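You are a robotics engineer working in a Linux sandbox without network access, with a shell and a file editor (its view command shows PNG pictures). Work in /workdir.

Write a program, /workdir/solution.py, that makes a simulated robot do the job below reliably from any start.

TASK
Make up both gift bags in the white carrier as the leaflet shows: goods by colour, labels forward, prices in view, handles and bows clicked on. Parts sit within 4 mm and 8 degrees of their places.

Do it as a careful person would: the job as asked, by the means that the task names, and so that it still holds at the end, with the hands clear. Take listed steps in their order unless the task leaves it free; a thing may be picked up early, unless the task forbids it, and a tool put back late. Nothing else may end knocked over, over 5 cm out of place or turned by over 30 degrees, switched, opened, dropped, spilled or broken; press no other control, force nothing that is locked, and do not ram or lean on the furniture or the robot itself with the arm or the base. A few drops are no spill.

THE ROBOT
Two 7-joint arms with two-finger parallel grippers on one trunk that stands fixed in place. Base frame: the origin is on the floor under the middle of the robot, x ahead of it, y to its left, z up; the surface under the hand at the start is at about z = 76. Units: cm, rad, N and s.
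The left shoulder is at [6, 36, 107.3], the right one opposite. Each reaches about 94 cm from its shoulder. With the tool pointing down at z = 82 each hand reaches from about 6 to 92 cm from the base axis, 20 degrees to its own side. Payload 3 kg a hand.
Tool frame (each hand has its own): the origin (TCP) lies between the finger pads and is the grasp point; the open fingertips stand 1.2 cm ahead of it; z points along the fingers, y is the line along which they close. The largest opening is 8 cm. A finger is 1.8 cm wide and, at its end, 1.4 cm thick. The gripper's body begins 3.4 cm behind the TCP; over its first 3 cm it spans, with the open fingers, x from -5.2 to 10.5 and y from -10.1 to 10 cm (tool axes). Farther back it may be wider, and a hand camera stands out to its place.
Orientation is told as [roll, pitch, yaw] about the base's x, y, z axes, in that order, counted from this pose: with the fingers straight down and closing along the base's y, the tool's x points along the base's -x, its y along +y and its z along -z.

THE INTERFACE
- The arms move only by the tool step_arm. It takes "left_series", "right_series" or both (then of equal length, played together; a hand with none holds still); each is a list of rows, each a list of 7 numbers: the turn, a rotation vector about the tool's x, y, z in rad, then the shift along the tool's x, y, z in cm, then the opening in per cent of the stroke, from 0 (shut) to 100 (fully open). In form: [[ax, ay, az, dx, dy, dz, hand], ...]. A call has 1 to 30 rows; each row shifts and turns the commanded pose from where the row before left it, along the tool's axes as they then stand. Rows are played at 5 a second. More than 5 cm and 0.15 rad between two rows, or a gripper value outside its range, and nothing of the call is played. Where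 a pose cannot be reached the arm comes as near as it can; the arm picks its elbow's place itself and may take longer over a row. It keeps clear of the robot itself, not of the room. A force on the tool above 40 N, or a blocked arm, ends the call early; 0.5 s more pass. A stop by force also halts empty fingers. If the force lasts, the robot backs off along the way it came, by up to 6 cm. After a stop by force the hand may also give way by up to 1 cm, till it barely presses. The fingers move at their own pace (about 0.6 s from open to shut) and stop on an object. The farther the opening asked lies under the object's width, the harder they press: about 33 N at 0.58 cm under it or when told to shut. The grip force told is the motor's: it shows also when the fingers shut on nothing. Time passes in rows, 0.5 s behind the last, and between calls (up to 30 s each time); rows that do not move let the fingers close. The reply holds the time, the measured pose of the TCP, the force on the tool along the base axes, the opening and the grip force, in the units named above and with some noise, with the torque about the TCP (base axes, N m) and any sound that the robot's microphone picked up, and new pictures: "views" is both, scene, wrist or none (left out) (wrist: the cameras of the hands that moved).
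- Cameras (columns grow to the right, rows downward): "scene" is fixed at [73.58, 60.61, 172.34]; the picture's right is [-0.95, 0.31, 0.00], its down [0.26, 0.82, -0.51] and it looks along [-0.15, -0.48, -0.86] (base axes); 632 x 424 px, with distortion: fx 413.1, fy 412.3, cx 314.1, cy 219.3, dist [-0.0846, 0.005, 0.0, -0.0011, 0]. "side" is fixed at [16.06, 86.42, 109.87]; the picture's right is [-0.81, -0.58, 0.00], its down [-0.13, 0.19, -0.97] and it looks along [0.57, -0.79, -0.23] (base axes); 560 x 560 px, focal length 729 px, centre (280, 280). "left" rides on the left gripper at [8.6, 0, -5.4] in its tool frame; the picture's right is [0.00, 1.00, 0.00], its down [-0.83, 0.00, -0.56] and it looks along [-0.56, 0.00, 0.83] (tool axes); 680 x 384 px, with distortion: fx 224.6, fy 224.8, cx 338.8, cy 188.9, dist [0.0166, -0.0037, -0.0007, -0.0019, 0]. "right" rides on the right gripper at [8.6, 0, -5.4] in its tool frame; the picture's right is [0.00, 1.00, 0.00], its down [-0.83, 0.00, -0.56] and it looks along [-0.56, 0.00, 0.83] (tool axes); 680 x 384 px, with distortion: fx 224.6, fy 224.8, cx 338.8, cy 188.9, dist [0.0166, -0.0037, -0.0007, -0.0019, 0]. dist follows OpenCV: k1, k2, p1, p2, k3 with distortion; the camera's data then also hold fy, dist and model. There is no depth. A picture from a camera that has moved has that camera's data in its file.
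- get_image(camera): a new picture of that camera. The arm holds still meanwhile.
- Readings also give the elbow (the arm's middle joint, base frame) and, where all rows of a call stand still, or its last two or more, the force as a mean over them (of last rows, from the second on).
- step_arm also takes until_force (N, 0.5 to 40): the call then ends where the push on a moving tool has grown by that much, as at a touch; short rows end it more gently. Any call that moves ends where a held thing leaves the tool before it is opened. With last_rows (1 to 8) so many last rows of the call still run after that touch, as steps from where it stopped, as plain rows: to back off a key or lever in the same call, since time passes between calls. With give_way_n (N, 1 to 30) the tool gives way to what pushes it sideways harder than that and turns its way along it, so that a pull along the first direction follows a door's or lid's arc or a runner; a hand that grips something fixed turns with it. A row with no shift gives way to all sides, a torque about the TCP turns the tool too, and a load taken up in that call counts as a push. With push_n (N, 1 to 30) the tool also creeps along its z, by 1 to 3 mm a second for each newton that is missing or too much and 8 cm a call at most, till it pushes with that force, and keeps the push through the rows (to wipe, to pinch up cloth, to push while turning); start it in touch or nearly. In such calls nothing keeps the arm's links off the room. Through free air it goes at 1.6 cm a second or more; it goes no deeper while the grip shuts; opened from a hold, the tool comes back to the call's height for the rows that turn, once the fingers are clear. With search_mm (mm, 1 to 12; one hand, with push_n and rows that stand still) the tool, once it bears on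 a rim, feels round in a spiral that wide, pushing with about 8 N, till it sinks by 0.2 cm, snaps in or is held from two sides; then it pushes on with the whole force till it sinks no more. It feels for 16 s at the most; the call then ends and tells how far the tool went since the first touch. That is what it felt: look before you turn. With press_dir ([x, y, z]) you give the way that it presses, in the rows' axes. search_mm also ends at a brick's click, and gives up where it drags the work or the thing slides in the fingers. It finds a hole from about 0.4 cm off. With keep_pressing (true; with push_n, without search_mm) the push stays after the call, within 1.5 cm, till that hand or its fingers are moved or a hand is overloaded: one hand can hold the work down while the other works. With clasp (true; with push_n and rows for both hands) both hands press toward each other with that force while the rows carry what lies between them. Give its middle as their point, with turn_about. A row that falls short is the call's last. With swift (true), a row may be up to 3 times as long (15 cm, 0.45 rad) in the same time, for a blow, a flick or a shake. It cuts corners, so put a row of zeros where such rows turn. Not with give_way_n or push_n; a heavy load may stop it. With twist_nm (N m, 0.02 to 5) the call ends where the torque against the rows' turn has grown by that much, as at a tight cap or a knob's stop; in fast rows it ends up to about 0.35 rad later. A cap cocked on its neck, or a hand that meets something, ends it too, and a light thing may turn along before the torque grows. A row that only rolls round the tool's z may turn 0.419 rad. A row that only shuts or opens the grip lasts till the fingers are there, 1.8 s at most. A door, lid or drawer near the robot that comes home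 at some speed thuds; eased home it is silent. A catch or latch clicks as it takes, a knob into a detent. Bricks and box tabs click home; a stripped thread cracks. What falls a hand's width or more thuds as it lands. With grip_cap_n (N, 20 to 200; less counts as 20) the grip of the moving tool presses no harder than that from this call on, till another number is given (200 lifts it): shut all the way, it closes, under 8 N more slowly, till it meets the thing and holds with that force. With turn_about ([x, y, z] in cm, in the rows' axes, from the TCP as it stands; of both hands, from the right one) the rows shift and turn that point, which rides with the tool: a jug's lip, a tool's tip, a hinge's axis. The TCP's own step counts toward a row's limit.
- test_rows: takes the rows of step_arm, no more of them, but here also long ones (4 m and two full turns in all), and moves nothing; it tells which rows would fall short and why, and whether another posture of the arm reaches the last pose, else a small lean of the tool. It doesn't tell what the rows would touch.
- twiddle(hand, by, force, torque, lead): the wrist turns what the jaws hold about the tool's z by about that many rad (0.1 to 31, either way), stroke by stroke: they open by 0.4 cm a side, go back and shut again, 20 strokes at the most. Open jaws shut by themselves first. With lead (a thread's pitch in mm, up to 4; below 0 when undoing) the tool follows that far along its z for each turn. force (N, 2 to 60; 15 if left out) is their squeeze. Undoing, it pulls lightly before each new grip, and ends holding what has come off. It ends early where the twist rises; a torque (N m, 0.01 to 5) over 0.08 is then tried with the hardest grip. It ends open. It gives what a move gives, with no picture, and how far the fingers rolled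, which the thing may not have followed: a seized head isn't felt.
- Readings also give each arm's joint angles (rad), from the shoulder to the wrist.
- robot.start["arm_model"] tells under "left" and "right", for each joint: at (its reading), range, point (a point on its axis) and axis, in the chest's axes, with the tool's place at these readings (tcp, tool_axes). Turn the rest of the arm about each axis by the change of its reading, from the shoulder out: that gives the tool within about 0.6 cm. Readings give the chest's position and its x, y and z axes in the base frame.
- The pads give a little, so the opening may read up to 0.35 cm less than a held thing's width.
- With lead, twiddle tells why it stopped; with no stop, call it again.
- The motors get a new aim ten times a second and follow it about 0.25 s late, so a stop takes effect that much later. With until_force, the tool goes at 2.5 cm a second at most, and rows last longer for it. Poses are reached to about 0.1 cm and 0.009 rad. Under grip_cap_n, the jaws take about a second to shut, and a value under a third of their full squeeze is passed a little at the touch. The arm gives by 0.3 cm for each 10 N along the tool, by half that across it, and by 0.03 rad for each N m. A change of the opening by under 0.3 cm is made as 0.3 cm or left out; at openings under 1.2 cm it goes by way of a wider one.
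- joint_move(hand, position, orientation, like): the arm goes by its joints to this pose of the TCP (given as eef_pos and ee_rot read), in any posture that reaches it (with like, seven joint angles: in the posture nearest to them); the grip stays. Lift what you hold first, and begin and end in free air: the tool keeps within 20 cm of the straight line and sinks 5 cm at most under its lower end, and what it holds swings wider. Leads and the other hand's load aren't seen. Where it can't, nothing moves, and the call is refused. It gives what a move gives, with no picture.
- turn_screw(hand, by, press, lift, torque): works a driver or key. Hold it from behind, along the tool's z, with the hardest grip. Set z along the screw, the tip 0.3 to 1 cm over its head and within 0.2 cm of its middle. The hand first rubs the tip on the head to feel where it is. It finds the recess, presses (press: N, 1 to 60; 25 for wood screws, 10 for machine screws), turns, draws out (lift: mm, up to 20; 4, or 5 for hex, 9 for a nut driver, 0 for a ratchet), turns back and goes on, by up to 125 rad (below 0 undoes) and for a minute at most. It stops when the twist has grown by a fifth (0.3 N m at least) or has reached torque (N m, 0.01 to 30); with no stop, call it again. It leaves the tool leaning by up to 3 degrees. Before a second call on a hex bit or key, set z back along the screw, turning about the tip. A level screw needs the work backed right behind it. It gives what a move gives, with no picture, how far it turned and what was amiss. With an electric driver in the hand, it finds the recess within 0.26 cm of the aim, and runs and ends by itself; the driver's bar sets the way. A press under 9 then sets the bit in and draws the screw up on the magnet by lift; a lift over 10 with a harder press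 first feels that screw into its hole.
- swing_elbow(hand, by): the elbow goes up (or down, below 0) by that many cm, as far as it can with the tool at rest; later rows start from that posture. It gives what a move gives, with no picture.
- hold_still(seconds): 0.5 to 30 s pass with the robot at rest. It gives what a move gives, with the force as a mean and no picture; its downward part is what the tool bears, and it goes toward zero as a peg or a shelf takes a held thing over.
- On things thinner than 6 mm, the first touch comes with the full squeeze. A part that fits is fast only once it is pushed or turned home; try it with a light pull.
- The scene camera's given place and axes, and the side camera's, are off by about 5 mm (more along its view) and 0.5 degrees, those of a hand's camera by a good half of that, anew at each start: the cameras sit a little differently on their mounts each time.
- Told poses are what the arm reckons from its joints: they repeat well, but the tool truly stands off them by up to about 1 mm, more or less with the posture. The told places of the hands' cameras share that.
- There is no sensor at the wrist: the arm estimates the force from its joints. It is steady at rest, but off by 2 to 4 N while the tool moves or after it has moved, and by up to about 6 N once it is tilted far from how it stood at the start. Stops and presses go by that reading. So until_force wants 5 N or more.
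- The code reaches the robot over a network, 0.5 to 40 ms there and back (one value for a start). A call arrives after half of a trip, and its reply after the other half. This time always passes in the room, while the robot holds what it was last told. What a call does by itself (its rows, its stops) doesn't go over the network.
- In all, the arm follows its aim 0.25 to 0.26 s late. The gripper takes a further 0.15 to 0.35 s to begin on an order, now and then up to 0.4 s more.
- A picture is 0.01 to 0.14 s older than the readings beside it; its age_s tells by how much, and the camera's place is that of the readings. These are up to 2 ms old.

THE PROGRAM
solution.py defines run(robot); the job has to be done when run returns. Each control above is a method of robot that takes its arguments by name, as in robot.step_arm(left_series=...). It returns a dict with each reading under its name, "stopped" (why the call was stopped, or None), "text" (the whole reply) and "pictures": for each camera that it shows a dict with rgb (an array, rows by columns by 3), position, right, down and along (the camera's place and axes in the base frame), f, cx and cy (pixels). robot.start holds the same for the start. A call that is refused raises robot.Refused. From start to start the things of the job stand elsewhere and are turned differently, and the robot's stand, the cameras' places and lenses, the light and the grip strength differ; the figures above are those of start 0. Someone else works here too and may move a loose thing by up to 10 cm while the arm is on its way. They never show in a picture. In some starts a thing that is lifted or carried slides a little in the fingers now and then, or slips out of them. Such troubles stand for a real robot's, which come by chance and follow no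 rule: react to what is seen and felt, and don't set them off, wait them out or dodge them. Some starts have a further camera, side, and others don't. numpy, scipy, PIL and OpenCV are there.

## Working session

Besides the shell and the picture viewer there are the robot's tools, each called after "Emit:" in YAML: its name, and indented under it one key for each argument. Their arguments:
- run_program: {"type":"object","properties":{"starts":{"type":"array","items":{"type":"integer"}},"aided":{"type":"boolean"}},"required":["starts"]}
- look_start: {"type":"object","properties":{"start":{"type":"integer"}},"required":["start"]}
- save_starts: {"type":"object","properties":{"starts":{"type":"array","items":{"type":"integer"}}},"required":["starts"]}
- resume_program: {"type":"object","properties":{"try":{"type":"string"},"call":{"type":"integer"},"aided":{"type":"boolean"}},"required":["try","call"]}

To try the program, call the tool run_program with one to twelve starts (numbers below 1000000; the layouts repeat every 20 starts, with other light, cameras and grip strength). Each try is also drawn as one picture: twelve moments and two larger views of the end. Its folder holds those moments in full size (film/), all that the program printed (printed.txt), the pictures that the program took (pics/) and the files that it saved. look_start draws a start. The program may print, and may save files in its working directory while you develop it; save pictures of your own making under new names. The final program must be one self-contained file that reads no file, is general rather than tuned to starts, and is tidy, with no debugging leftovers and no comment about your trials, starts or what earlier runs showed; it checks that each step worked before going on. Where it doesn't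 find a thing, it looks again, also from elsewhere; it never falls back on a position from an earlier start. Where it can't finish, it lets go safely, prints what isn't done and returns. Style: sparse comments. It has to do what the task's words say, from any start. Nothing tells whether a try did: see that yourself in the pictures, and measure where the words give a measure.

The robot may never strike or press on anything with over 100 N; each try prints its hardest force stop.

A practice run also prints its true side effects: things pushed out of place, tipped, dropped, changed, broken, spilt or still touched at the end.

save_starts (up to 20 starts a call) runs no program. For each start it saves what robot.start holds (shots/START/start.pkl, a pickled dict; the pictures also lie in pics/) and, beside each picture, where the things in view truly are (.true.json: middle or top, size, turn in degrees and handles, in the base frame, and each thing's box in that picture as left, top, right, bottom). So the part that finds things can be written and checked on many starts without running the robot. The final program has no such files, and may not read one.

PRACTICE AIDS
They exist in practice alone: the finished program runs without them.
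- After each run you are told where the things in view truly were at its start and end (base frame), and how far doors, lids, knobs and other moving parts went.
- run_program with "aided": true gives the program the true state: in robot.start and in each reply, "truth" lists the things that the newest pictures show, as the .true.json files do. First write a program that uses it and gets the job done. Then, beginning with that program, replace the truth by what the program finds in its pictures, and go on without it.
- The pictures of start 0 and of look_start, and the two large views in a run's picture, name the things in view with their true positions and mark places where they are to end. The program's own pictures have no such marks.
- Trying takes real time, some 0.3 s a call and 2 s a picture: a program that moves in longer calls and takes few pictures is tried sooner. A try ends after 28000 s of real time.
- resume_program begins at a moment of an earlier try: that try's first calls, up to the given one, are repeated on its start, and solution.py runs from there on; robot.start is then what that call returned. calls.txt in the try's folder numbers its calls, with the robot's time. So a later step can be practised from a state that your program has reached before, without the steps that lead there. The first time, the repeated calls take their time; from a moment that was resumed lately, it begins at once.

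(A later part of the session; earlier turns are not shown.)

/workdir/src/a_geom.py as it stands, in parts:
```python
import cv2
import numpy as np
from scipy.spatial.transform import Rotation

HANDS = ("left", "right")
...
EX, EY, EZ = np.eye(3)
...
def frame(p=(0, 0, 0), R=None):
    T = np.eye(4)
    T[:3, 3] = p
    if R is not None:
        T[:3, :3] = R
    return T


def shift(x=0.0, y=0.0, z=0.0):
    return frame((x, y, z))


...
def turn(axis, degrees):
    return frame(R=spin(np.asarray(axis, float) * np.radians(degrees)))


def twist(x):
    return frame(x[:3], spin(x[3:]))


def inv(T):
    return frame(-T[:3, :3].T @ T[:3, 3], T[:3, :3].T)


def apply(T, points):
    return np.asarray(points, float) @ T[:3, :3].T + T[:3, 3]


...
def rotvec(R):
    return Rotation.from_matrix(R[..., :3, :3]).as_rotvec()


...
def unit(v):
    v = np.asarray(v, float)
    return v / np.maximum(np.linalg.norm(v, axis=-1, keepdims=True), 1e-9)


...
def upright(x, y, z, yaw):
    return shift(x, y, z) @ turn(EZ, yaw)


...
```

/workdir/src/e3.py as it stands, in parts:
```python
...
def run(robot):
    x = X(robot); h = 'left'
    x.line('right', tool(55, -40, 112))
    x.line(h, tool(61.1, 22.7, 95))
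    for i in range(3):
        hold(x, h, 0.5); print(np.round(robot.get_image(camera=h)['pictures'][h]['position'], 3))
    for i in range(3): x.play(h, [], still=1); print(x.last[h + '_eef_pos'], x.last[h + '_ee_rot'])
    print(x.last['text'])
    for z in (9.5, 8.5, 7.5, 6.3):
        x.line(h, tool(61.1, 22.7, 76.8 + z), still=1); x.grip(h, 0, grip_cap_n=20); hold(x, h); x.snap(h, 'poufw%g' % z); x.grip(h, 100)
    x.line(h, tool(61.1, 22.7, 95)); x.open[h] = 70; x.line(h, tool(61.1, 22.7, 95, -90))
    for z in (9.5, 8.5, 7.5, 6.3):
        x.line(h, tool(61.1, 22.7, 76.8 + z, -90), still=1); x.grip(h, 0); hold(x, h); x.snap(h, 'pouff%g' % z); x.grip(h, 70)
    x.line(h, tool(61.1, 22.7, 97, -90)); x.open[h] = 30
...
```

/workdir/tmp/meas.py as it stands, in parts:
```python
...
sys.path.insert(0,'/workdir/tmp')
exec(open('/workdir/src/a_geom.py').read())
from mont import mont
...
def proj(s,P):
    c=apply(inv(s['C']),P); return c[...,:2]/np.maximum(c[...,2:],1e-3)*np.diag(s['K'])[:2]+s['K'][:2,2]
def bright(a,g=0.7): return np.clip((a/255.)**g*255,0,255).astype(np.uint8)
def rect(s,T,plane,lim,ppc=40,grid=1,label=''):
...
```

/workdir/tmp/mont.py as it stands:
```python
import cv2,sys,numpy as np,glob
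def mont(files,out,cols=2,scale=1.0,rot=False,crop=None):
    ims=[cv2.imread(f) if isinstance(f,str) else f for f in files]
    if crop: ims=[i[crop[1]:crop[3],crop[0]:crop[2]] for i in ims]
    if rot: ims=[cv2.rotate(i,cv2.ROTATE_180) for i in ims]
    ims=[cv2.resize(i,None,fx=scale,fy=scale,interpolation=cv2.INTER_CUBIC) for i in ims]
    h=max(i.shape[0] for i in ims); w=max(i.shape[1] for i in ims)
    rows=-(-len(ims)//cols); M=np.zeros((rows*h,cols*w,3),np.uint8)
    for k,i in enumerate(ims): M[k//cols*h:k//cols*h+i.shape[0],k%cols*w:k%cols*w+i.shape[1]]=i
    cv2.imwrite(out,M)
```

View /workdir/tmp/a.png

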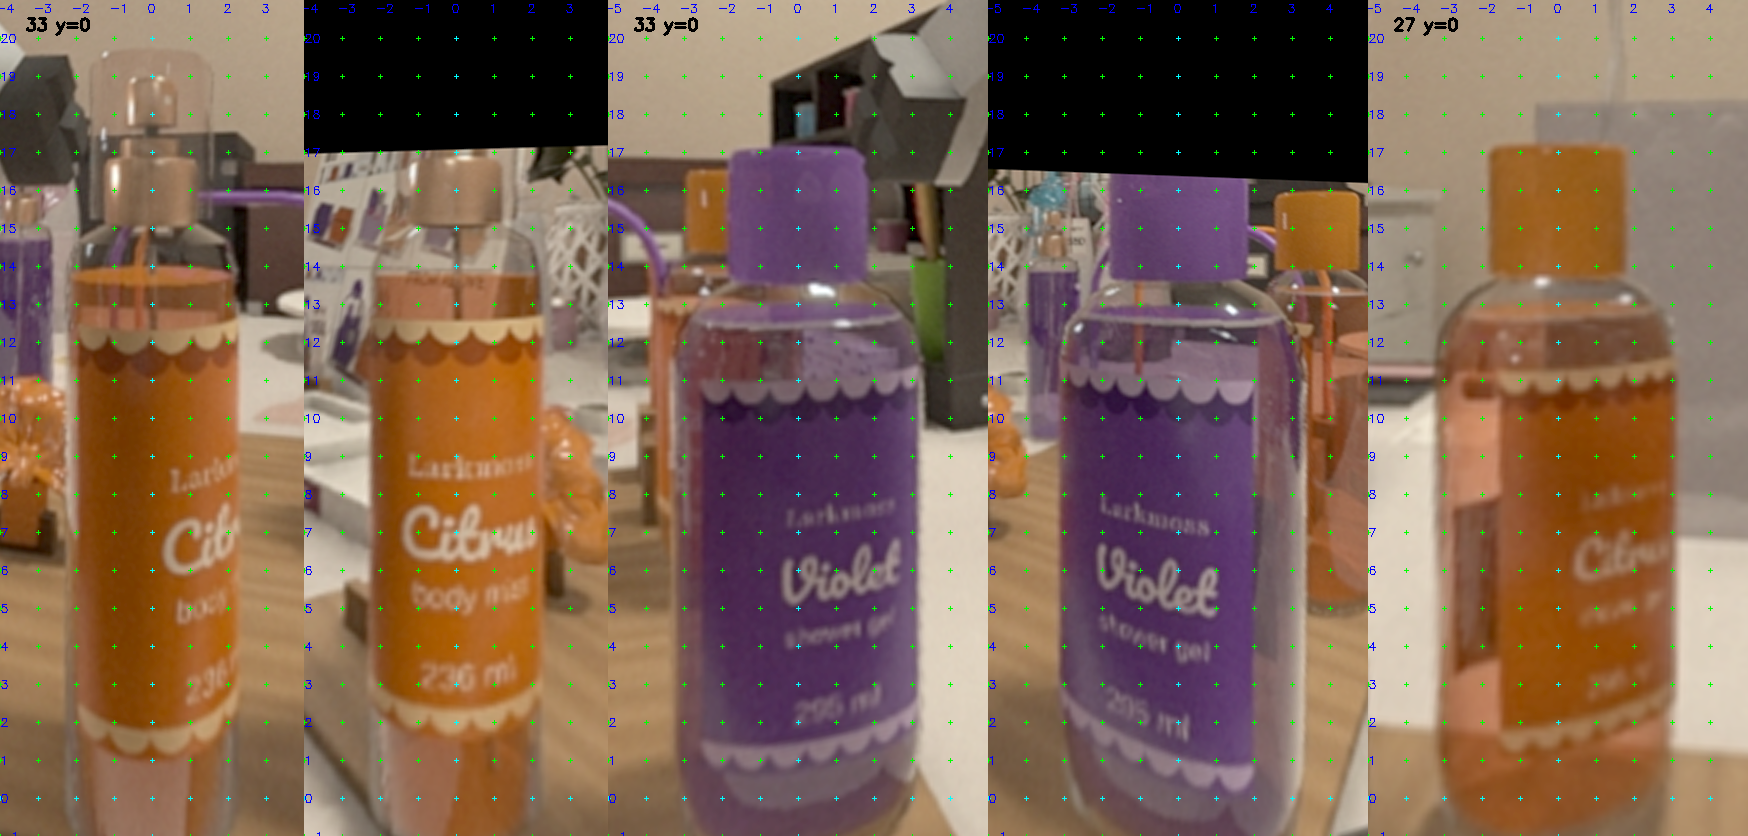

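```bash
cd /workdir && cat > src/b_shapes.py <<'E'


# ---------------------------------------------------------------- shapes

TINT, PLAIN, BULK, CLEAR = range(4)


class Solid:
    """A convex piece. Its look: in the bag's colour, with plain edges, merely opaque, or see-through."""

    def __init__(self, corners, look):
        self.hull, self.look = ConvexHull(np.asarray(corners, float)), look
        self.corners = self.hull.points[self.hull.vertices]
        self.planes = self.hull.equations[np.unique(self.hull.equations.round(3) + 0.0, axis=0, return_index=True)[1]]

    def skin(self, step):
        points = []
        for a, b, c in self.hull.points[self.hull.simplices]:
            n = int(max(np.linalg.norm(b - a), np.linalg.norm(c - a), np.linalg.norm(c - b)) / step * 1.5) + 1
            i, j = np.nonzero(np.add.outer(np.arange(n + 1), np.arange(n + 1)) <= n)
            points.append(a + np.outer(i / n, b - a) + np.outer(j / n, c - a))
        return thin(np.vstack([self.corners] + points), step)

    def edges(self):
        normals = self.hull.equations[:, :3]
        return [edge(*self.hull.points[np.delete(face, k)], normals[i], normals[j], self.look)
                for i, face in enumerate(self.hull.simplices) for k, j in enumerate(self.hull.neighbors[i])
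                if j > i and normals[i] @ normals[j] < 0.9999]


def thin(points, step):
    return points[np.sort(np.unique(np.floor(points / step + 0.37), axis=0, return_index=True)[1])]


def edge(a, b, one, other, look):
    """Rows of point, tangent, both face normals and look along a straight edge."""
    n = max(1, round(np.linalg.norm(b - a) / 0.35))
    return np.c_[a + np.outer((np.arange(n) + 0.5) / n, b - a), np.tile(np.r_[unit(b - a), one, other, look], (n, 1))]


def mark(corners, normal, look=TINT):
    """The closed outline of a hole or a print on a face."""
    corners = np.asarray(corners, float)
    return np.vstack([edge(a, b, normal, normal, look) for a, b in zip(corners, np.roll(corners, -1, 0))])


def ring(x, y, z, r, sides=32, squash=1.0):
    a = (np.arange(sides) + 0.5) * 2 * np.pi / sides
    return np.c_[x + r * np.cos(a), y + r * squash * np.sin(a), np.full(sides, z)]


def box(xs, ys, zs, look=BULK):
    return Solid(list(itertools.product(xs, ys, zs)), look)


def lathe(profile, look, sides=32, squash=1.0):
    return Solid(np.vstack([ring(0, 0, z, r, sides, squash) for r, z in profile]), look)


def rod(a, b, r, look, sides=12):
    along = unit(np.subtract(b, a))
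    across = unit(np.cross(along, EY if abs(along[1]) < 0.9 else EX))
    circle = ring(0, 0, 0, r, sides) @ np.array([across, np.cross(along, across), along])
    return Solid(np.vstack([circle + a, circle + b]), look)


class Shape:
    """A rigid body made of convex pieces, with the marks and prints that it bears."""

    def __init__(self, solids, marks=(), prints=(), step=0.6):
        self.solids, self.prints = solids, prints
        self.planes, self.firsts = self.stack(solids)
        self.opaque = self.stack([s for s in solids if s.look != CLEAR])
        self.corners = np.vstack([s.corners for s in solids])
        self.low, self.high = self.corners.min(0), self.corners.max(0)
        self.middle, self.radius = (self.low + self.high) / 2, np.linalg.norm(self.high - self.low) / 2
        skin = np.vstack([s.skin(step) for s in solids])
        self.skin = skin[self.gap(skin) > -0.05]
        edges = np.vstack([np.zeros((0, 13))] + [e for s in solids if s.look < BULK for e in s.edges()])
        point, one, other = edges[:, :3], edges[:, 6:9], edges[:, 9:12]
        bare = np.minimum(self.gap(point + 0.04 * (one - 0.5 * other), self.opaque),
                          self.gap(point + 0.04 * (other - 0.5 * one), self.opaque)) > 0
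        self.edges = np.vstack([edges[bare], *marks])

    @staticmethod
    def stack(solids):
        return np.vstack([s.planes for s in solids]), np.cumsum([0] + [len(s.planes) for s in solids[:-1]])

    def gap(self, points, pieces=None):
        """How far points lie outside (never overstated); below zero inside."""
        planes, firsts = pieces or (self.planes, self.firsts)
        return np.maximum.reduceat(points @ planes[:, :3].T + planes[:, 3], firsts, 1).min(1)

    def clearance(self, T, points, limit=3.0):
        """The least gap, up to the limit, between points and this body at frame T."""
        local = (points - T[:3, 3]) @ T[:3, :3]
        local = local[((local > self.low - limit) & (local < self.high + limit)).all(1)]
        return min(limit, self.gap(local).min()) if len(local) else limit

    def hides(self, T, eye, points, grow):
        """Which points this body at frame T screens from the eye."""
        eye, points = (eye - T[:3, 3]) @ T[:3, :3], (points - T[:3, 3]) @ T[:3, :3]
        rays = points - eye
        nearest = np.clip(rays @ (self.middle - eye) / (rays ** 2).sum(1), 0, 1)[:, None] * rays + eye
        hidden = np.linalg.norm(nearest - self.middle, axis=1) < self.radius + grow
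        if hidden.any():
            planes, firsts = self.opaque
            a = planes[:, :3] @ eye + planes[:, 3] - grow
            b = points[hidden] @ planes[:, :3].T + planes[:, 3] - grow
            t = a / np.where(np.abs(a - b) < 1e-9, 1e-9, a - b)
            enter = np.where(a > 0, np.where(b < 0, t, 9), 0)
            leave = np.where((a <= 0) & (b > 0), t, 1)
            hidden[hidden] = (np.maximum.reduceat(enter, firsts, 1) < np.minimum.reduceat(leave, firsts, 1)).any(1)
        return hidden
E
python - <<'E'
s=open('/workdir/src/a_geom.py').read()
s=s.replace("import cv2\nimport numpy as np\nfrom scipy.spatial.transform import Rotation\n","import base64\nimport itertools\nimport zlib\nfrom functools import lru_cache\n\nimport cv2\nimport numpy as np\nfrom scipy.optimize import least_squares\nfrom scipy.spatial import ConvexHull\nfrom scipy.spatial.transform import Rotation\n")
open('/workdir/src/a_geom.py','w').write(s)
E
cat > tmp/t1.py <<'E'
exec(open('tmp/meas.py').read())
exec(open('src/b_shapes.py').read())
S=pickle.load(open('tmp/S6.pkl','rb'))
def hand(w,L=PLAIN):
    fingers=[Solid([(x,s*(w/2+y),z) for x0,y1,z in ((.9,1.4,1.2),(1.0,1.55,-.7),(1.05,2.6,-2.6),(1.05,2.6,-3.5)) for x in(-x0,x0) for y in (0,y1)],L) for s in(-1,1)]
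    body=Solid([(x*a,y*b,z) for x,y,z in ((1.9,10.1,-3.4),(3.2,10.3,-8),(3.2,10.3,-10.5)) for a in(-1,1) for b in(-1,1)],L)
    return Shape(fingers+[body,box((-5.3,0),(-1.5,1.5),(-8.6,-4.2),L),box((7.6,10.7),(-1.5,1.5),(-8.1,-4.5),L),rod((3,0,-10),(9,0,-7),.8,L),lathe([(4.6,-10),(4.6,-16),(5,-17),(5,-29)],L,16)],step=1.5)
def overlay(s,items,z=2):
    im=cv2.resize(bright(s['im'][...,::-1]),None,fx=z,fy=z,interpolation=cv2.INTER_CUBIC)
    eye=s['C'][:3,3]
    for sh,T in items:
        e=sh.edges; P=apply(T,e[:,:3]); v=(eye-P)@T[:3,:3]
        f1=(v*e[:,6:9]).sum(1)>0; f2=(v*e[:,9:12]).sum(1)>0; d=(e[:,6:9]*e[:,9:12]).sum(1)
        k=(f1!=f2)|(f1&f2&((d<.7)|(d>.99995))); P=P[k]; P=P[~sh.hides(T,eye,P,-.02)]
        for u in (proj(s,P)+.5)*z-.5: cv2.circle(im,(int(round(u[0])),int(round(u[1]))),1,(0,255,0),-1)
    return im
ims=[]
for i in (9,13,17,21,25,31):
    s=S[i]; ims.append(overlay(s,[(hand(s['widths']['right']),s['poses']['right'])],1.4)[:,150:800])
mont(ims,'tmp/a.png',3,1)
E
python tmp/t1.py
```

```text
(no output)
```

View /workdir/tmp/a.png

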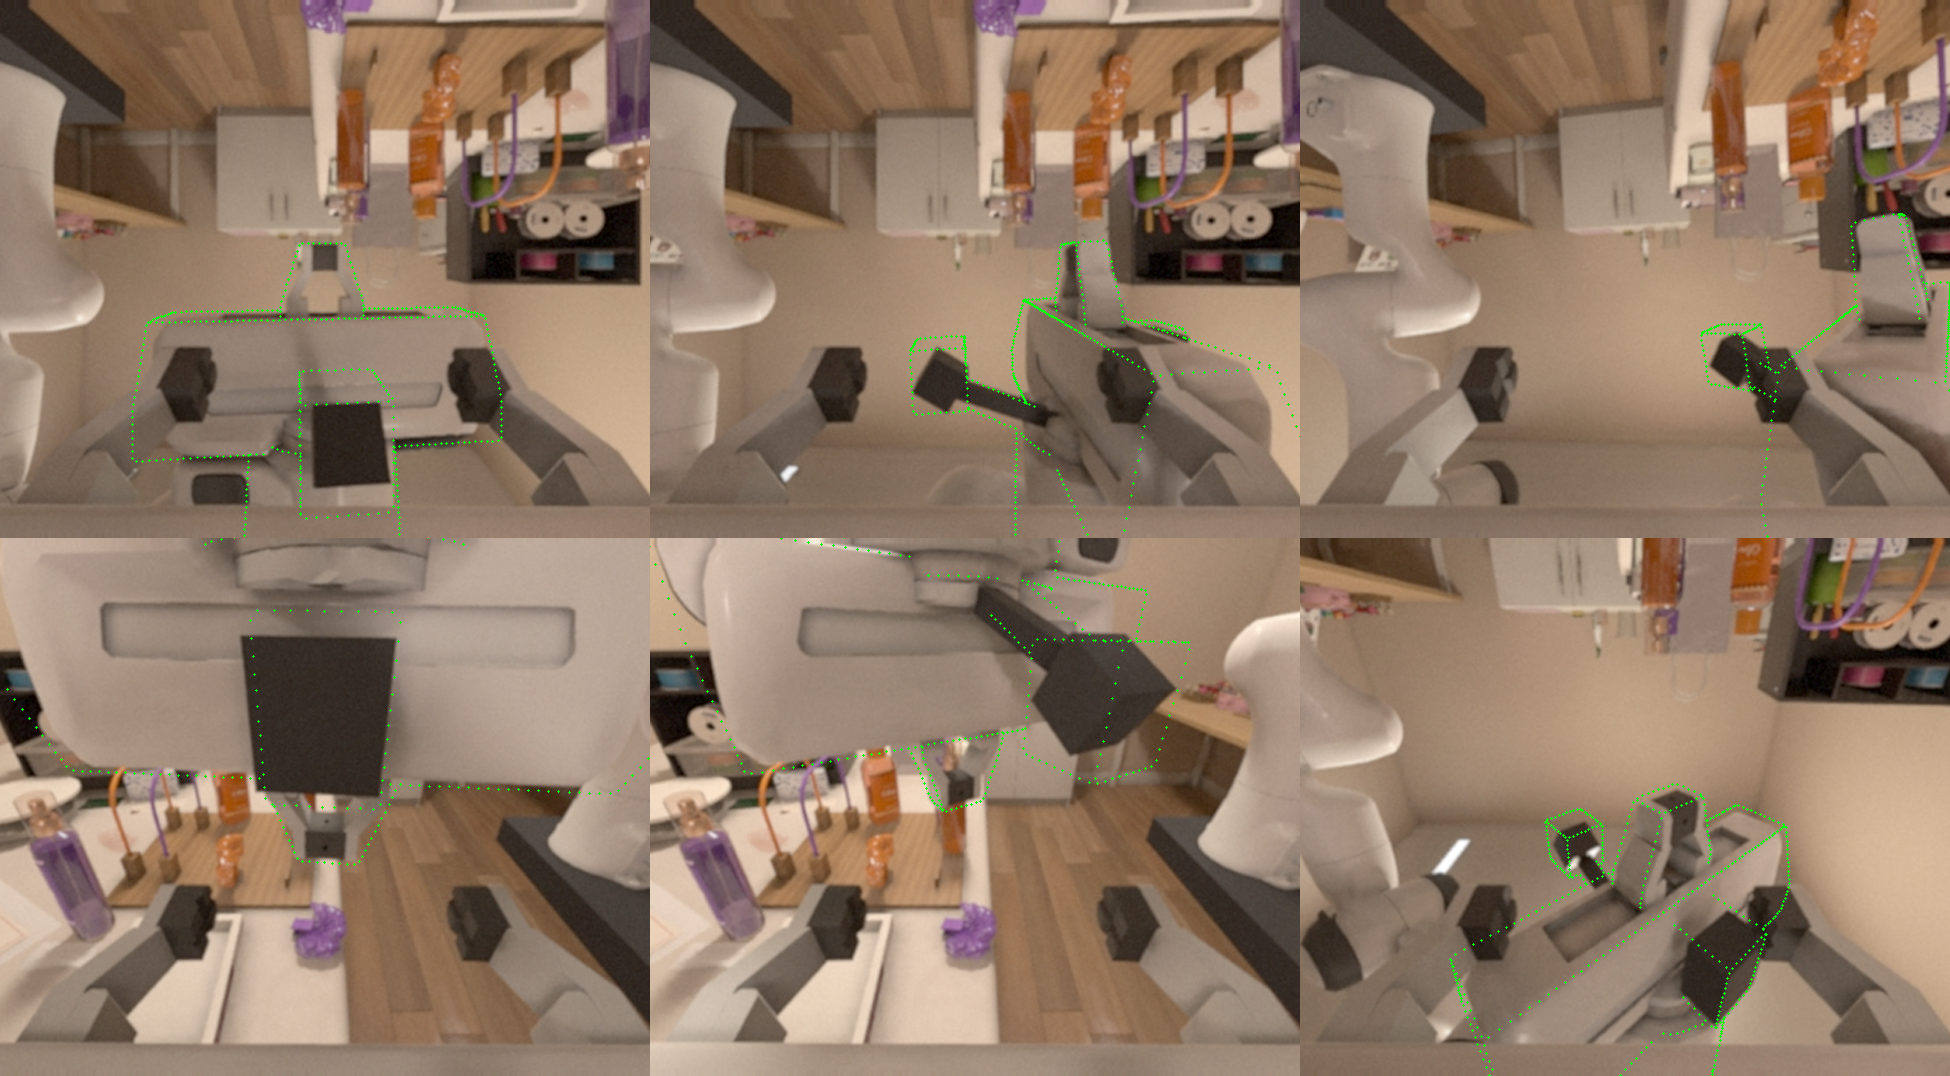

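```bash
cd /workdir
cat > tmp/t1.py <<'E'
exec(open('tmp/meas.py').read())
S=pickle.load(open('tmp/S6.pkl','rb'))
s=S[9]
for y in (-5,5): print(y,proj(s,apply(s['poses']['right'],[[-5,y,-13]]))*1.4-[150,0])
S0=pickle.load(open('tmp/S0.pkl','rb'))
T=upright(62.9,43.7,76.8,-76+0)
ims=[rect(S0[0],T,('z',9.5),(-9,9,-7,7),50),rect(S0[0],T,('z',7),(-9,9,-7,7),50),rect(S0[0],T,('z',3.5),(-9,9,-7,7),50),rect(S0[2],T,('y',-5.2),(-9,9,-2,12),50)]
mont(ims,'tmp/a.png',2,1)
E
python tmp/t1.py
```

```text
-5 [[254.538 423.586]]
5 [[376.553 417.615]]
```

View /workdir/tmp/a.png

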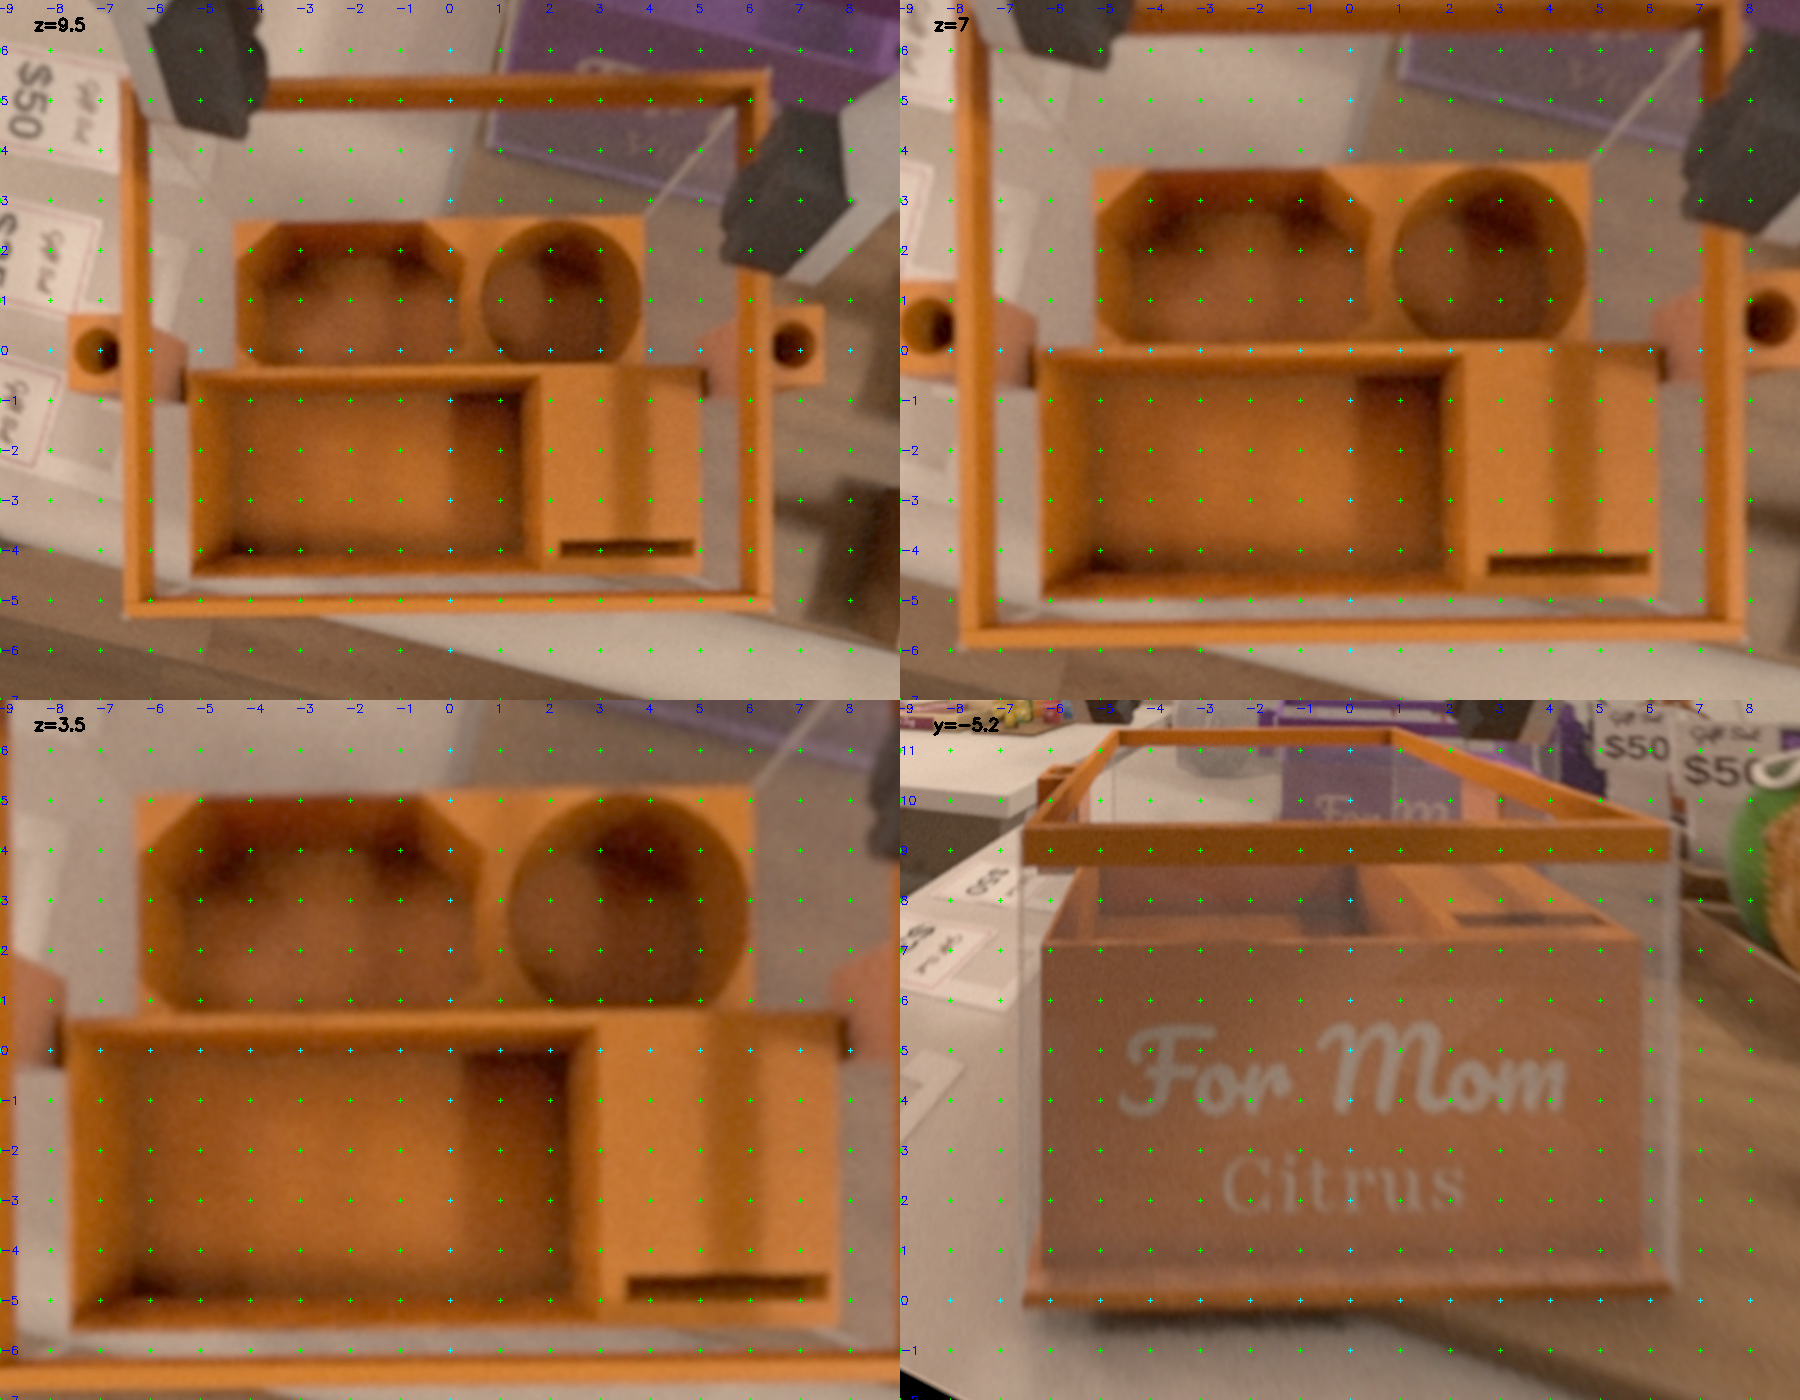

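```bash
cd /workdir && cat > src/c_parts.py <<'E'


# ---------------------------------------------------------------- the hand and the parts
# A part's frame has x to its right, y to its back and z up, from the middle of its foot.

CAMERA = frame((8.6, 0, -5.4), np.array([[0, 1, 0], [-0.8264, 0, -0.5632], [-0.5632, 0, 0.8264]]).T)


def mirrored(levels):
    return [(x * a, y * b, z) for x, y, z in levels for a in (-1, 1) for b in (-1, 1)]


PALM = Shape([Solid(mirrored([(1.9, 10.2, -3.4), (3.2, 10.3, -8), (3.2, 10.3, -10.5)]), BULK),
              box((-5.3, 0), (-1.5, 1.5), (-9.5, -4.2)), box((8.75, 10.7), (-1.5, 1.5), (-8.1, -4.4)),
              rod((3, 0, -10), (9, 0, -7.2), 0.9, BULK, 6), lathe([(4.7, -10), (5.2, -29)], BULK, 8),
              rod((0, 0, -14), (-6.3, -6.3, -14), 3.2, BULK, 6)], step=1.3)


@lru_cache(None)
def fingers(opening):
    levels = ((0.9, 1.4, 1.2), (1.0, 1.55, -0.7), (1.05, 2.6, -2.6), (1.05, 2.6, -3.5))
    return Shape([Solid([(x, side * (opening / 2 + y), z) for half, thick, z in levels
                         for x in (-half, half) for y in (0, thick)], BULK) for side in (-1, 1)], step=0.4)


def oblong(xs, ys, z):
    return [(xs[0], ys[0], z), (xs[1], ys[0], z), (xs[1], ys[1], z), (xs[0], ys[1], z)]


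def tote_shape():
    solids = [box((-6.45, 6.45), (-5.35, 5.35), (0, 0.2), TINT), box((-6.15, 6.15), (-4.95, 0.15), (0.2, 7), TINT),
              box((-6.15, 6.15), (0.1, 5.15), (0.2, 3.5), TINT)]
    marks = [mark(oblong((2.75, 6.0), (-4.5, -4.1), 7), EZ), mark(ring(3.65, 2.7, 3.5, 2.4, 40), EZ)]
    for s in (-1, 1):
        for zs, look in (((8.75, 9.5), TINT), ((0.2, 8.75), CLEAR)):
            solids += [box((s * 6.15, s * 6.45), (-5.35, 5.35), zs, look), box((-6.45, 6.45), (s * 5.05, s * 5.35), zs, look)]
        solids.append(box((s * 6.45, s * 7.85), (-0.75, 0.75), (5.5, 9.0), TINT))
        marks.append(mark(ring(s * 7.1, 0, 9.0, 0.45, 10), EZ))
    return Shape(solids, marks)


def carrier_shape():
    solids = [box((-16.5, 16.5), (s * 5.6, s * 6.6), (0, 2.4), PLAIN) for s in (-1, 1)]
    solids += [box(xs, (-6.6, 6.6), (0, 2.4), PLAIN) for xs in ((-16.5, -15.5), (-2.1, 2.1), (15.5, 16.5))]
    label = [(x, -6.6, z) for x, z, _ in oblong((-10, 10), (0.3, 2.1), 0)]
    return Shape(solids + [box((-16, 16), (-6, 6), (0, 0.4))], [mark(label, -EY, PLAIN)], step=0.8)


def handle_shape():
    arc = [(2.6 + 4.5 * np.cos(a), 0, 11.6 + 4.5 * np.sin(a)) for a in np.linspace(0, np.pi / 2, 9)]
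    half = np.array([(7.1, 0, 0)] + arc)
    line = np.vstack([half, half[::-1] * (-1, 1, 1)])
    return Shape([rod(a, b, 0.3, TINT) for a, b in zip(line, line[1:])], step=0.4)


def gel_shape():
    return Shape([lathe([(1.82, 13.7), (1.82, 16.8), (1.65, 17)], TINT),
                  lathe([(2.6, 0), (3.15, 1.0), (3.2, 2.0), (3.2, 11.2), (2.7, 12.7)], TINT, squash=0.675),
                  lathe([(3.3, 0.5), (3.3, 12), (2, 13.7)], CLEAR, 16, 0.69)])


def mist_shape():
    return Shape([lathe([(2.15, 0.2), (2.15, 13.7)], TINT), lathe([(1.2, 15.1), (1.2, 16.85)], PLAIN),
                  lathe([(2.25, 0), (2.25, 14.3), (1.6, 15)], CLEAR, 16), lathe([(1.6, 15), (1.6, 19.4)], CLEAR, 16)])


def pouf_shape():
    angles = np.linspace(0.25, np.pi - 0.15, 12)
    return Shape([lathe([(3.3 * np.sin(a), 4.4 - 4.5 * np.cos(a)) for a in angles], TINT, 20, 0.6)])


def bow_shape():
    fan = [(x, y, z) for x, z in ((3, 1.6), (3.9, 3.5), (3.2, 5.6), (1.3, 7)) for x in (-x, x) for y in (-0.6, 0.6)]
    return Shape([Solid(fan + [(0, -1.7, 4.5), (0, 1.7, 4.5)], TINT), box((-0.9, 0.9), (-0.6, 0.6), (0, 2.7), TINT)], step=0.4)


def flag_shape():
    return Shape([box((-2.1, 2.1), (-0.1, 0.1), (5.5, 9.5), PLAIN), box((-1.5, 1.5), (-0.1, 0.1), (0, 5.5), PLAIN)], step=0.4)


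def leaflet_shape():
    return Shape([Solid([(x, y, z) for x in (-21, 21) for y, z in ((0, 0), (7.4, 29.6), (11.5, 0))], BULK)], step=1.2)


SHAPES = {"tote": tote_shape(), "carrier": carrier_shape(), "handle": handle_shape(), "gel": gel_shape(),
          "mist": mist_shape(), "pouf": pouf_shape(), "bow": bow_shape(), "flag": flag_shape(), "leaflet": leaflet_shape()}


class Thing:
    def __init__(self, kind, colour=None, pose=None, shape=None):
        self.kind, self.colour, self.pose, self.shape = kind, colour, pose, shape or SHAPES[kind]
        self.name = f"{colour} {kind}" if colour else kind
        self.holder = self.host = None

    @property
    def middle(self):
        return apply(self.pose, self.shape.middle)
E
cat > src/d_sight.py <<'E'


# ---------------------------------------------------------------- pictures

def ramp(x, low, high):
    return np.clip((x - low) / (high - low), 0, 1)


def tint(rgb, colour):
    """How surely white-balanced pixels have this colour, from 0 to 1."""
    r, g, b = np.moveaxis(np.log(np.maximum(rgb, 0) + 0.03), -1, 0)
    if colour == "purple":
        return ramp(b - g, 0.08, 0.3) * ramp(b - r, -0.15, 0.0)
    return ramp(r - b, 0.55, 1.0) * ramp(g - b, 0.05, 0.2) * ramp(r - g, 0.2, 0.35)


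def sample(image, pixels):
    flat = pixels.reshape(-1, pixels.shape[-2], 2).astype(np.float32)
    values = cv2.remap(image, flat, None, cv2.INTER_LINEAR, borderMode=cv2.BORDER_REPLICATE)
    return values.reshape(pixels.shape[:-1] + image.shape[2:])


class Lens:
    """What is learnt about one hand camera: how it truly sits, and what white looks like to it."""

    def __init__(self):
        self.fix, self.white = np.eye(4), np.array([200, 180, 160], np.float32)


class View:
    """An undistorted picture, with the bodies (shape, frame) of the robot that stood in the way."""

    def __init__(self, picture, lens, screens):
        self.K = np.array([[picture["f"], 0, picture["cx"]], [0, picture.get("fy", picture["f"]), picture["cy"]], [0, 0, 1]])
        self.size = np.array(picture["rgb"].shape[1::-1])
        maps = cv2.initUndistortRectifyMap(self.K, np.array(picture.get("dist", np.zeros(5))), None, self.K,
                                           tuple(self.size), cv2.CV_32FC1)
        self.raw = cv2.remap(picture["rgb"], *maps, cv2.INTER_CUBIC, borderMode=cv2.BORDER_REPLICATE)
        U, _, V = np.linalg.svd(np.array([picture["right"], picture["down"], picture["along"]]).T)
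        self.told, self.lens, self.screens = frame(picture["position"], U @ V), lens, screens

    @property
    def pose(self):
        return self.told @ self.lens.fix

    @property
    def rgb(self):
        return self.raw / self.lens.white

    def project(self, points):
        local = apply(inv(self.pose), points)
        return local[..., :2] / np.maximum(local[..., 2:], 1e-3) * np.diag(self.K)[:2] + self.K[:2, 2]

    def rays(self, pixels):
        return unit(np.concatenate([(pixels - self.K[:2, 2]) / np.diag(self.K)[:2], np.ones_like(pixels[..., :1])], -1))

    def shows(self, points, bodies=(), grow=0.15):
        pixels = self.project(points)
        shown = ((pixels > 4) & (pixels < self.size - (5, 26))).all(1)
        for shape, T in (*self.screens, *bodies):
            if shown.any():
                shown[shown] = ~shape.hides(T, self.pose[:3, 3], points[shown], grow)
        return shown


# ---------------------------------------------------------------- fitting shapes to pictures

def outline(shape, T, eye):
    """The edges of a shape that show from the eye: points, tangents, inward hints, looks, and which bound it."""
    e = shape.edges
    toward = apply(inv(T), eye) - e[:, :3]
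    one, other = (toward * e[:, 6:9]).sum(1) > 0, (toward * e[:, 9:12]).sum(1) > 0
    bend = (e[:, 6:9] * e[:, 9:12]).sum(1)
    keep = (one != other) | (one & other & ((bend < 0.5) | (bend > 0.99995)))
    keep[keep] = ~shape.hides(T, eye, apply(T, e[keep, :3]), -0.03)
    e, R = e[keep], T[:3, :3].T
    return apply(T, e[:, :3]), e[:, 3:6] @ R, -(e[:, 6:9] + e[:, 9:12]) @ R, e[:, 12], (one != other)[keep]


def edge_cues(thing, T, view, bodies, reach):
    """For each edge point in view: the picture's normal there, and where and how strongly edges lie along it."""
    points, tangents, inward, looks, bounding = outline(thing.shape, T, view.pose[:3, 3])
    pixels = view.project(points)
    along = view.project(points + 0.01 * tangents) - pixels
    keep = view.shows(points, bodies) & (np.linalg.norm(along, axis=1) > 1e-4 * view.K[0, 0] / 3)
    if keep.sum() < 3:
        return None
    points, pixels, along, looks, bounding = points[keep], pixels[keep], unit(along[keep]), looks[keep], bounding[keep]
    normals = along[:, ::-1] * (1, -1)
    inward = view.project(points + 0.01 * inward[keep]) - pixels
    normals *= np.where((normals * inward).sum(1, keepdims=True) > 0, -1, 1)
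    steps = np.arange(-reach - 3, reach + 4.0)
    grid, rgb = pixels[:, None] + steps[:, None] * normals[:, None], view.rgb
    profile = sum(sample(rgb, grid + k * along[:, None]) for k in (-1.5, 0, 1.5)) / 3
    slope = np.linalg.norm(profile[:, 3:-1] - profile[:, 1:-3], axis=2)
    before, here, after = slope[:, :-2], slope[:, 1:-1], slope[:, 2:]
    peak = (here > before) & (here >= after)
    offsets = steps[3:-3] + 0.5 * (after - before) / np.maximum(2 * here - before - after, 1e-6) * peak
    contrast = here / (profile[:, 3:-3].mean(2) + 0.25)
    weights = peak * contrast ** 2 / (contrast ** 2 + 0.08 ** 2)
    if thing.colour and (looks == TINT).any():
        own = tint(profile, thing.colour)
        inside, outside = own[:, 1:-5], own[:, 6:]
        gate = np.where(bounding[:, None], inside * (1 - 0.7 * outside), np.minimum(inside, outside) * 0.6)
        weights *= np.where(looks[:, None] == TINT, gate, 0.6)
    return points, pixels, normals, offsets, weights


def adjoint(T, centre):
    """Maps a small motion in the frame T to one in world axes about the centre."""
    R, A = T[:3, :3], np.zeros((6, 6))
    A[:3, :3], A[3:, 3:], A[:3, 3:] = R, R, np.cross(T[:3, 3] - centre, R.T).T
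    return A


class Belief:
    """A frame that a thing is tied to, and how far (cm, degrees) it may be off along and about that frame's axes."""

    def __init__(self, thing, anchor, spread, start=None):
        self.thing, self.anchor, self.spread = thing, anchor, np.array(spread) * ([1] * 3 + [np.pi / 180] * 3)
        self.prior = self.pose = thing.pose if start is None else start
        self.score = self.support = 0.0


def fit(beliefs, views, others=(), reach=12):
    """Moves the beliefs, and each camera a little, till the things' edges and prints meet those in the views."""
    centre, n = beliefs[0].thing.middle, len(beliefs)
    about = lambda x: shift(*centre) @ twist(x) @ shift(*-centre)
    drift = np.zeros((len(views), 6))
    for blur in [b for b in (reach / 2.5, reach / 6) if b > 1.5] + [1.2]:
        cues = []
        for i, belief in enumerate(beliefs):
            bodies = [(t.shape, t.pose) for t in others] + [(b.thing.shape, b.pose) for b in beliefs if b is not belief]
            for j, view in enumerate(views):
                T = about(-drift[j]) @ belief.pose
                for cue in (edge_cues(belief.thing, T, view, bodies, int(2.5 * blur + 1)),
                            *(p.cues(belief.thing, T, view, bodies, 2.5 * blur + 1) for p in belief.thing.shape.prints)):
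                    if cue is not None:
                        cues.append((i, j, apply(inv(T), cue[0]), *cue[1:]))
        for sigma in blur * np.array([1, 1, 0.85, 0.7, 0.6, 0.5]):
            H, g, tally = np.zeros((6 * (n + len(views)),) * 2), np.zeros(6 * (n + len(views))), np.zeros((n, 2))
            for i, j, local, pixels, normals, offsets, weights in cues:
                view, points = views[j], apply(about(-drift[j]) @ beliefs[i].pose, local)
                now, C = view.project(points), view.pose
                miss = offsets - ((now - pixels) * normals).sum(1, keepdims=True)
                odds = weights * np.exp(-0.5 * (miss / sigma) ** 2)
                total = odds.sum(1)
                trust, miss = total / (total + 0.1), (odds * miss).sum(1) / (total + 1e-9)
                pull = np.c_[normals * view.K[0, 0], -(normals * (now - view.K[:2, 2])).sum(1)] @ C[:3, :3].T
                pull /= ((points - C[:3, 3]) @ C[:3, 2])[:, None]
                J = np.c_[pull, np.cross(points - centre, pull)]
                w = trust * min(1, 120 / len(points)) / (0.7 + 0.3 * sigma) ** 2
                rows = np.r_[6 * i:6 * i + 6, 6 * (n + j):6 * (n + j) + 6]
                J = np.c_[J, -J]
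                H[np.ix_(rows, rows)] += J.T @ (J * w[:, None])
                g[rows] += J.T @ (w * miss)
                tally[i] += np.minimum(total / 0.25, 1).sum(), len(points)
            ties = [(b.anchor, b.spread, shift(*-centre) @ b.pose @ inv(b.prior) @ shift(*centre)) for b in beliefs]
            ties += [(v.pose, np.array([0.04] * 3 + [0.001] * 3), twist(x)) for v, x in zip(views, drift)]
            for k, (anchor, spread, gone) in enumerate(ties):
                W = np.linalg.inv(adjoint(anchor, centre)) / spread[:, None]
                H[6 * k:6 * k + 6, 6 * k:6 * k + 6] += W.T @ W
                g[6 * k:6 * k + 6] -= W.T @ W @ np.r_[gone[:3, 3], rotvec(gone)]
            step = np.linalg.solve(H, g).reshape(-1, 6)
            drift += step[n:]
            for belief, x, (met, seen) in zip(beliefs, step, tally):
                belief.pose, belief.score, belief.support = about(x) @ belief.pose, met / max(seen, 10), met
    return drift
E
cat > tmp/lib.py <<'E'
import pickle,sys,time,glob,os
sys.path.insert(0,'/workdir/tmp')
from mont import mont
for _f in sorted(glob.glob('/workdir/src/[a-m]_*.py')): exec(compile(open(_f).read(),_f,'exec'))
np.set_printoptions(precision=2,suppress=True,linewidth=170)
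def bright(a,g=0.7): return np.clip((a/255.)**g*255,0,255).astype(np.uint8)
def oldviews(S):
    out=[]
    for s in S:
        L=Lens(); sc=[(fingers(round(s['w'],1)),s['T'])]
        if 'poses' in s:
            o='left' if s['hand']=='right' else 'right'; sc+=[(fingers(round(s['widths'][o],1)),s['poses'][o]),(PALM,s['poses'][o])]
        v=View(s['pic'],L,sc); L.fix=inv(v.told)@s['C']; L.white=np.float32({'left':(195,162,140),'right':(190,176,160)}[s['hand']]); v.tag=s['tag']; out.append(v)
    return out
def overlay(v,items,z=2,others=(),crop=True,size=None,text=''):
    im=cv2.resize(bright(v.raw[...,::-1]),None,fx=z,fy=z,interpolation=cv2.INTER_CUBIC); U=[]
    for k,(sh,T) in enumerate(items):
        P=outline(sh,T,v.pose[:3,3])[0]
        if len(P): P=P[v.shows(P,[b for j,b in enumerate(items) if j!=k]+list(others))]
        for u in (v.project(P)+.5)*z-.5: cv2.circle(im,(int(round(u[0]*8)),int(round(u[1]*8))),6,[(0,255,0),(255,255,0),(0,0,255)][min(k,1)],-1,cv2.LINE_AA,3)
        if k==0: U=v.project(apply(T,sh.corners))*z
    if crop:
        lo,hi=np.clip(U.min(0),0,v.size*z),np.clip(U.max(0),0,v.size*z); c=(lo+hi)/2; r=int(max((hi-lo).max()/2*1.15,40))
        im=cv2.getRectSubPix(im,(2*r,2*r),(float(c[0]),float(c[1])))
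        im=cv2.resize(im,(size or 480,)*2,interpolation=cv2.INTER_AREA if 2*r>(size or 480) else cv2.INTER_CUBIC)
    if v.pose[2,1]>-0.05: im=cv2.rotate(im,cv2.ROTATE_180)
    if text: cv2.putText(im,text,(5,16),0,0.5,(0,0,0),3); cv2.putText(im,text,(5,16),0,0.5,(0,255,255),1)
    return im
def rect(v,T,plane,lim,ppc=40,grid=1,label=''):
    ax,val=plane; u=np.arange(lim[0],lim[1],1/ppc); w=np.arange(lim[3],lim[2],-1/ppc); U,V=np.meshgrid(u,w)
    P=np.stack({'z':[U,V,0*U+val],'y':[U,0*U+val,V],'x':[0*U+val,U,V]}[ax],-1)
    px=v.project(apply(T,P)).astype(np.float32)
    o=bright(cv2.remap(v.raw,px[...,0],px[...,1],cv2.INTER_CUBIC))[...,::-1].copy()
    for a in np.arange(np.ceil(lim[0]),lim[1],grid):
        for b in np.arange(np.ceil(lim[2]),lim[3],grid):
            cv2.drawMarker(o,(int(round((a-lim[0])*ppc)),int(round((lim[3]-b)*ppc))),(0,255,0) if a and b else (255,255,0),cv2.MARKER_CROSS,5,1)
        cv2.putText(o,'%g'%a,(int((a-lim[0])*ppc)-5,12),0,0.4,(255,0,0),1)
    for b in np.arange(np.ceil(lim[2]),lim[3],grid): cv2.putText(o,'%g'%b,(0,int((lim[3]-b)*ppc)+4),0,0.4,(255,0,0),1)
    cv2.putText(o,label+' %s=%g'%plane,(25,30),0,0.55,(0,0,0),2)
    return o
def p6(T): return np.r_[T[:3,3],Rotation.from_matrix(T[:3,:3]).as_euler('xyz',degrees=True)]
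E
cat > tmp/t1.py <<'E'
import time; t0=time.time()
exec(open('tmp/lib.py').read())
print('import',time.time()-t0,{k:(len(s.skin),len(s.edges),len(s.planes)) for k,s in SHAPES.items()})
V=oldviews(pickle.load(open('tmp/S0.pkl','rb')))
ims=[]
for kind,col,T,idx in [('tote','orange',upright(62.9,43.7,76.8,-76),range(7)),('carrier',None,upright(72.5,-.7,76,-87),(15,16,17)),('handle','purple',upright(79.8,-33.5,76.8,-90),(27,30,31,32)),('gel','purple',upright(61.8,-42.9,76.8,-90),(33,34,35,36)),('mist','orange',upright(59.8,-33.9,76.8,-38),(33,34,35,36)),('flag',None,upright(75.7,22,76.8,-90)@turn(EX,-3),(13,14))]:
    th=Thing(kind,col,T@twist([.3,-.2,.1,0,0,.03])); b=Belief(th,th.pose,[1,1,1,3,3,5]); t0=time.time()
    d=fit([b],[V[i] for i in idx]); print(kind,p6(inv(T)@b.pose),'score %.2f'%b.score,int(b.support),'t %.2f'%(time.time()-t0),np.abs(d[:,:3]).max())
    ims+=[overlay(V[i],[(th.shape,b.pose)],3) for i in list(idx)[:6 if kind=='tote' else 2]]
mont(ims,'tmp/a.png',4,1)
E
python tmp/t1.py
```

```text
import 0.7215461730957031 {'tote': (4594, 1277, 78), 'carrier': (1846, 1084, 36), 'handle': (780, 1656, 266), 'gel': (1105, 1792, 230), 'mist': (1062, 1536, 120), 'pouf': (439, 996, 222), 'bow': (765, 346, 30), 'flag': (256, 164, 12), 'leaflet': (2372, 0, 5)}
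tote [-0.07  0.07  0.09 -0.1  -0.21  0.57] score 0.68 3125 t 0.15 0.0710332034641183
carrier [-0.14  0.12  0.06  0.38  0.04  0.2 ] score 0.88 1321 t 0.05 0.03284098705944416
handle [-0.09  0.03 -0.07 -0.09  0.13 -0.14] score 0.69 792 t 0.06 0.11075004667919851
gel [ 0.88  0.77  0.13  1.86 -4.06 15.52] score 0.49 304 t 0.05 0.037275589533751936
mist [ 0.1   0.07  0.02  0.56 -0.22 11.36] score 0.54 361 t 0.05 0.07057063787861191
flag [-0.01 -0.31 -0.03 -1.23 -1.01 -0.11] score 0.82 176 t 0.02 0.017284542977113352
```

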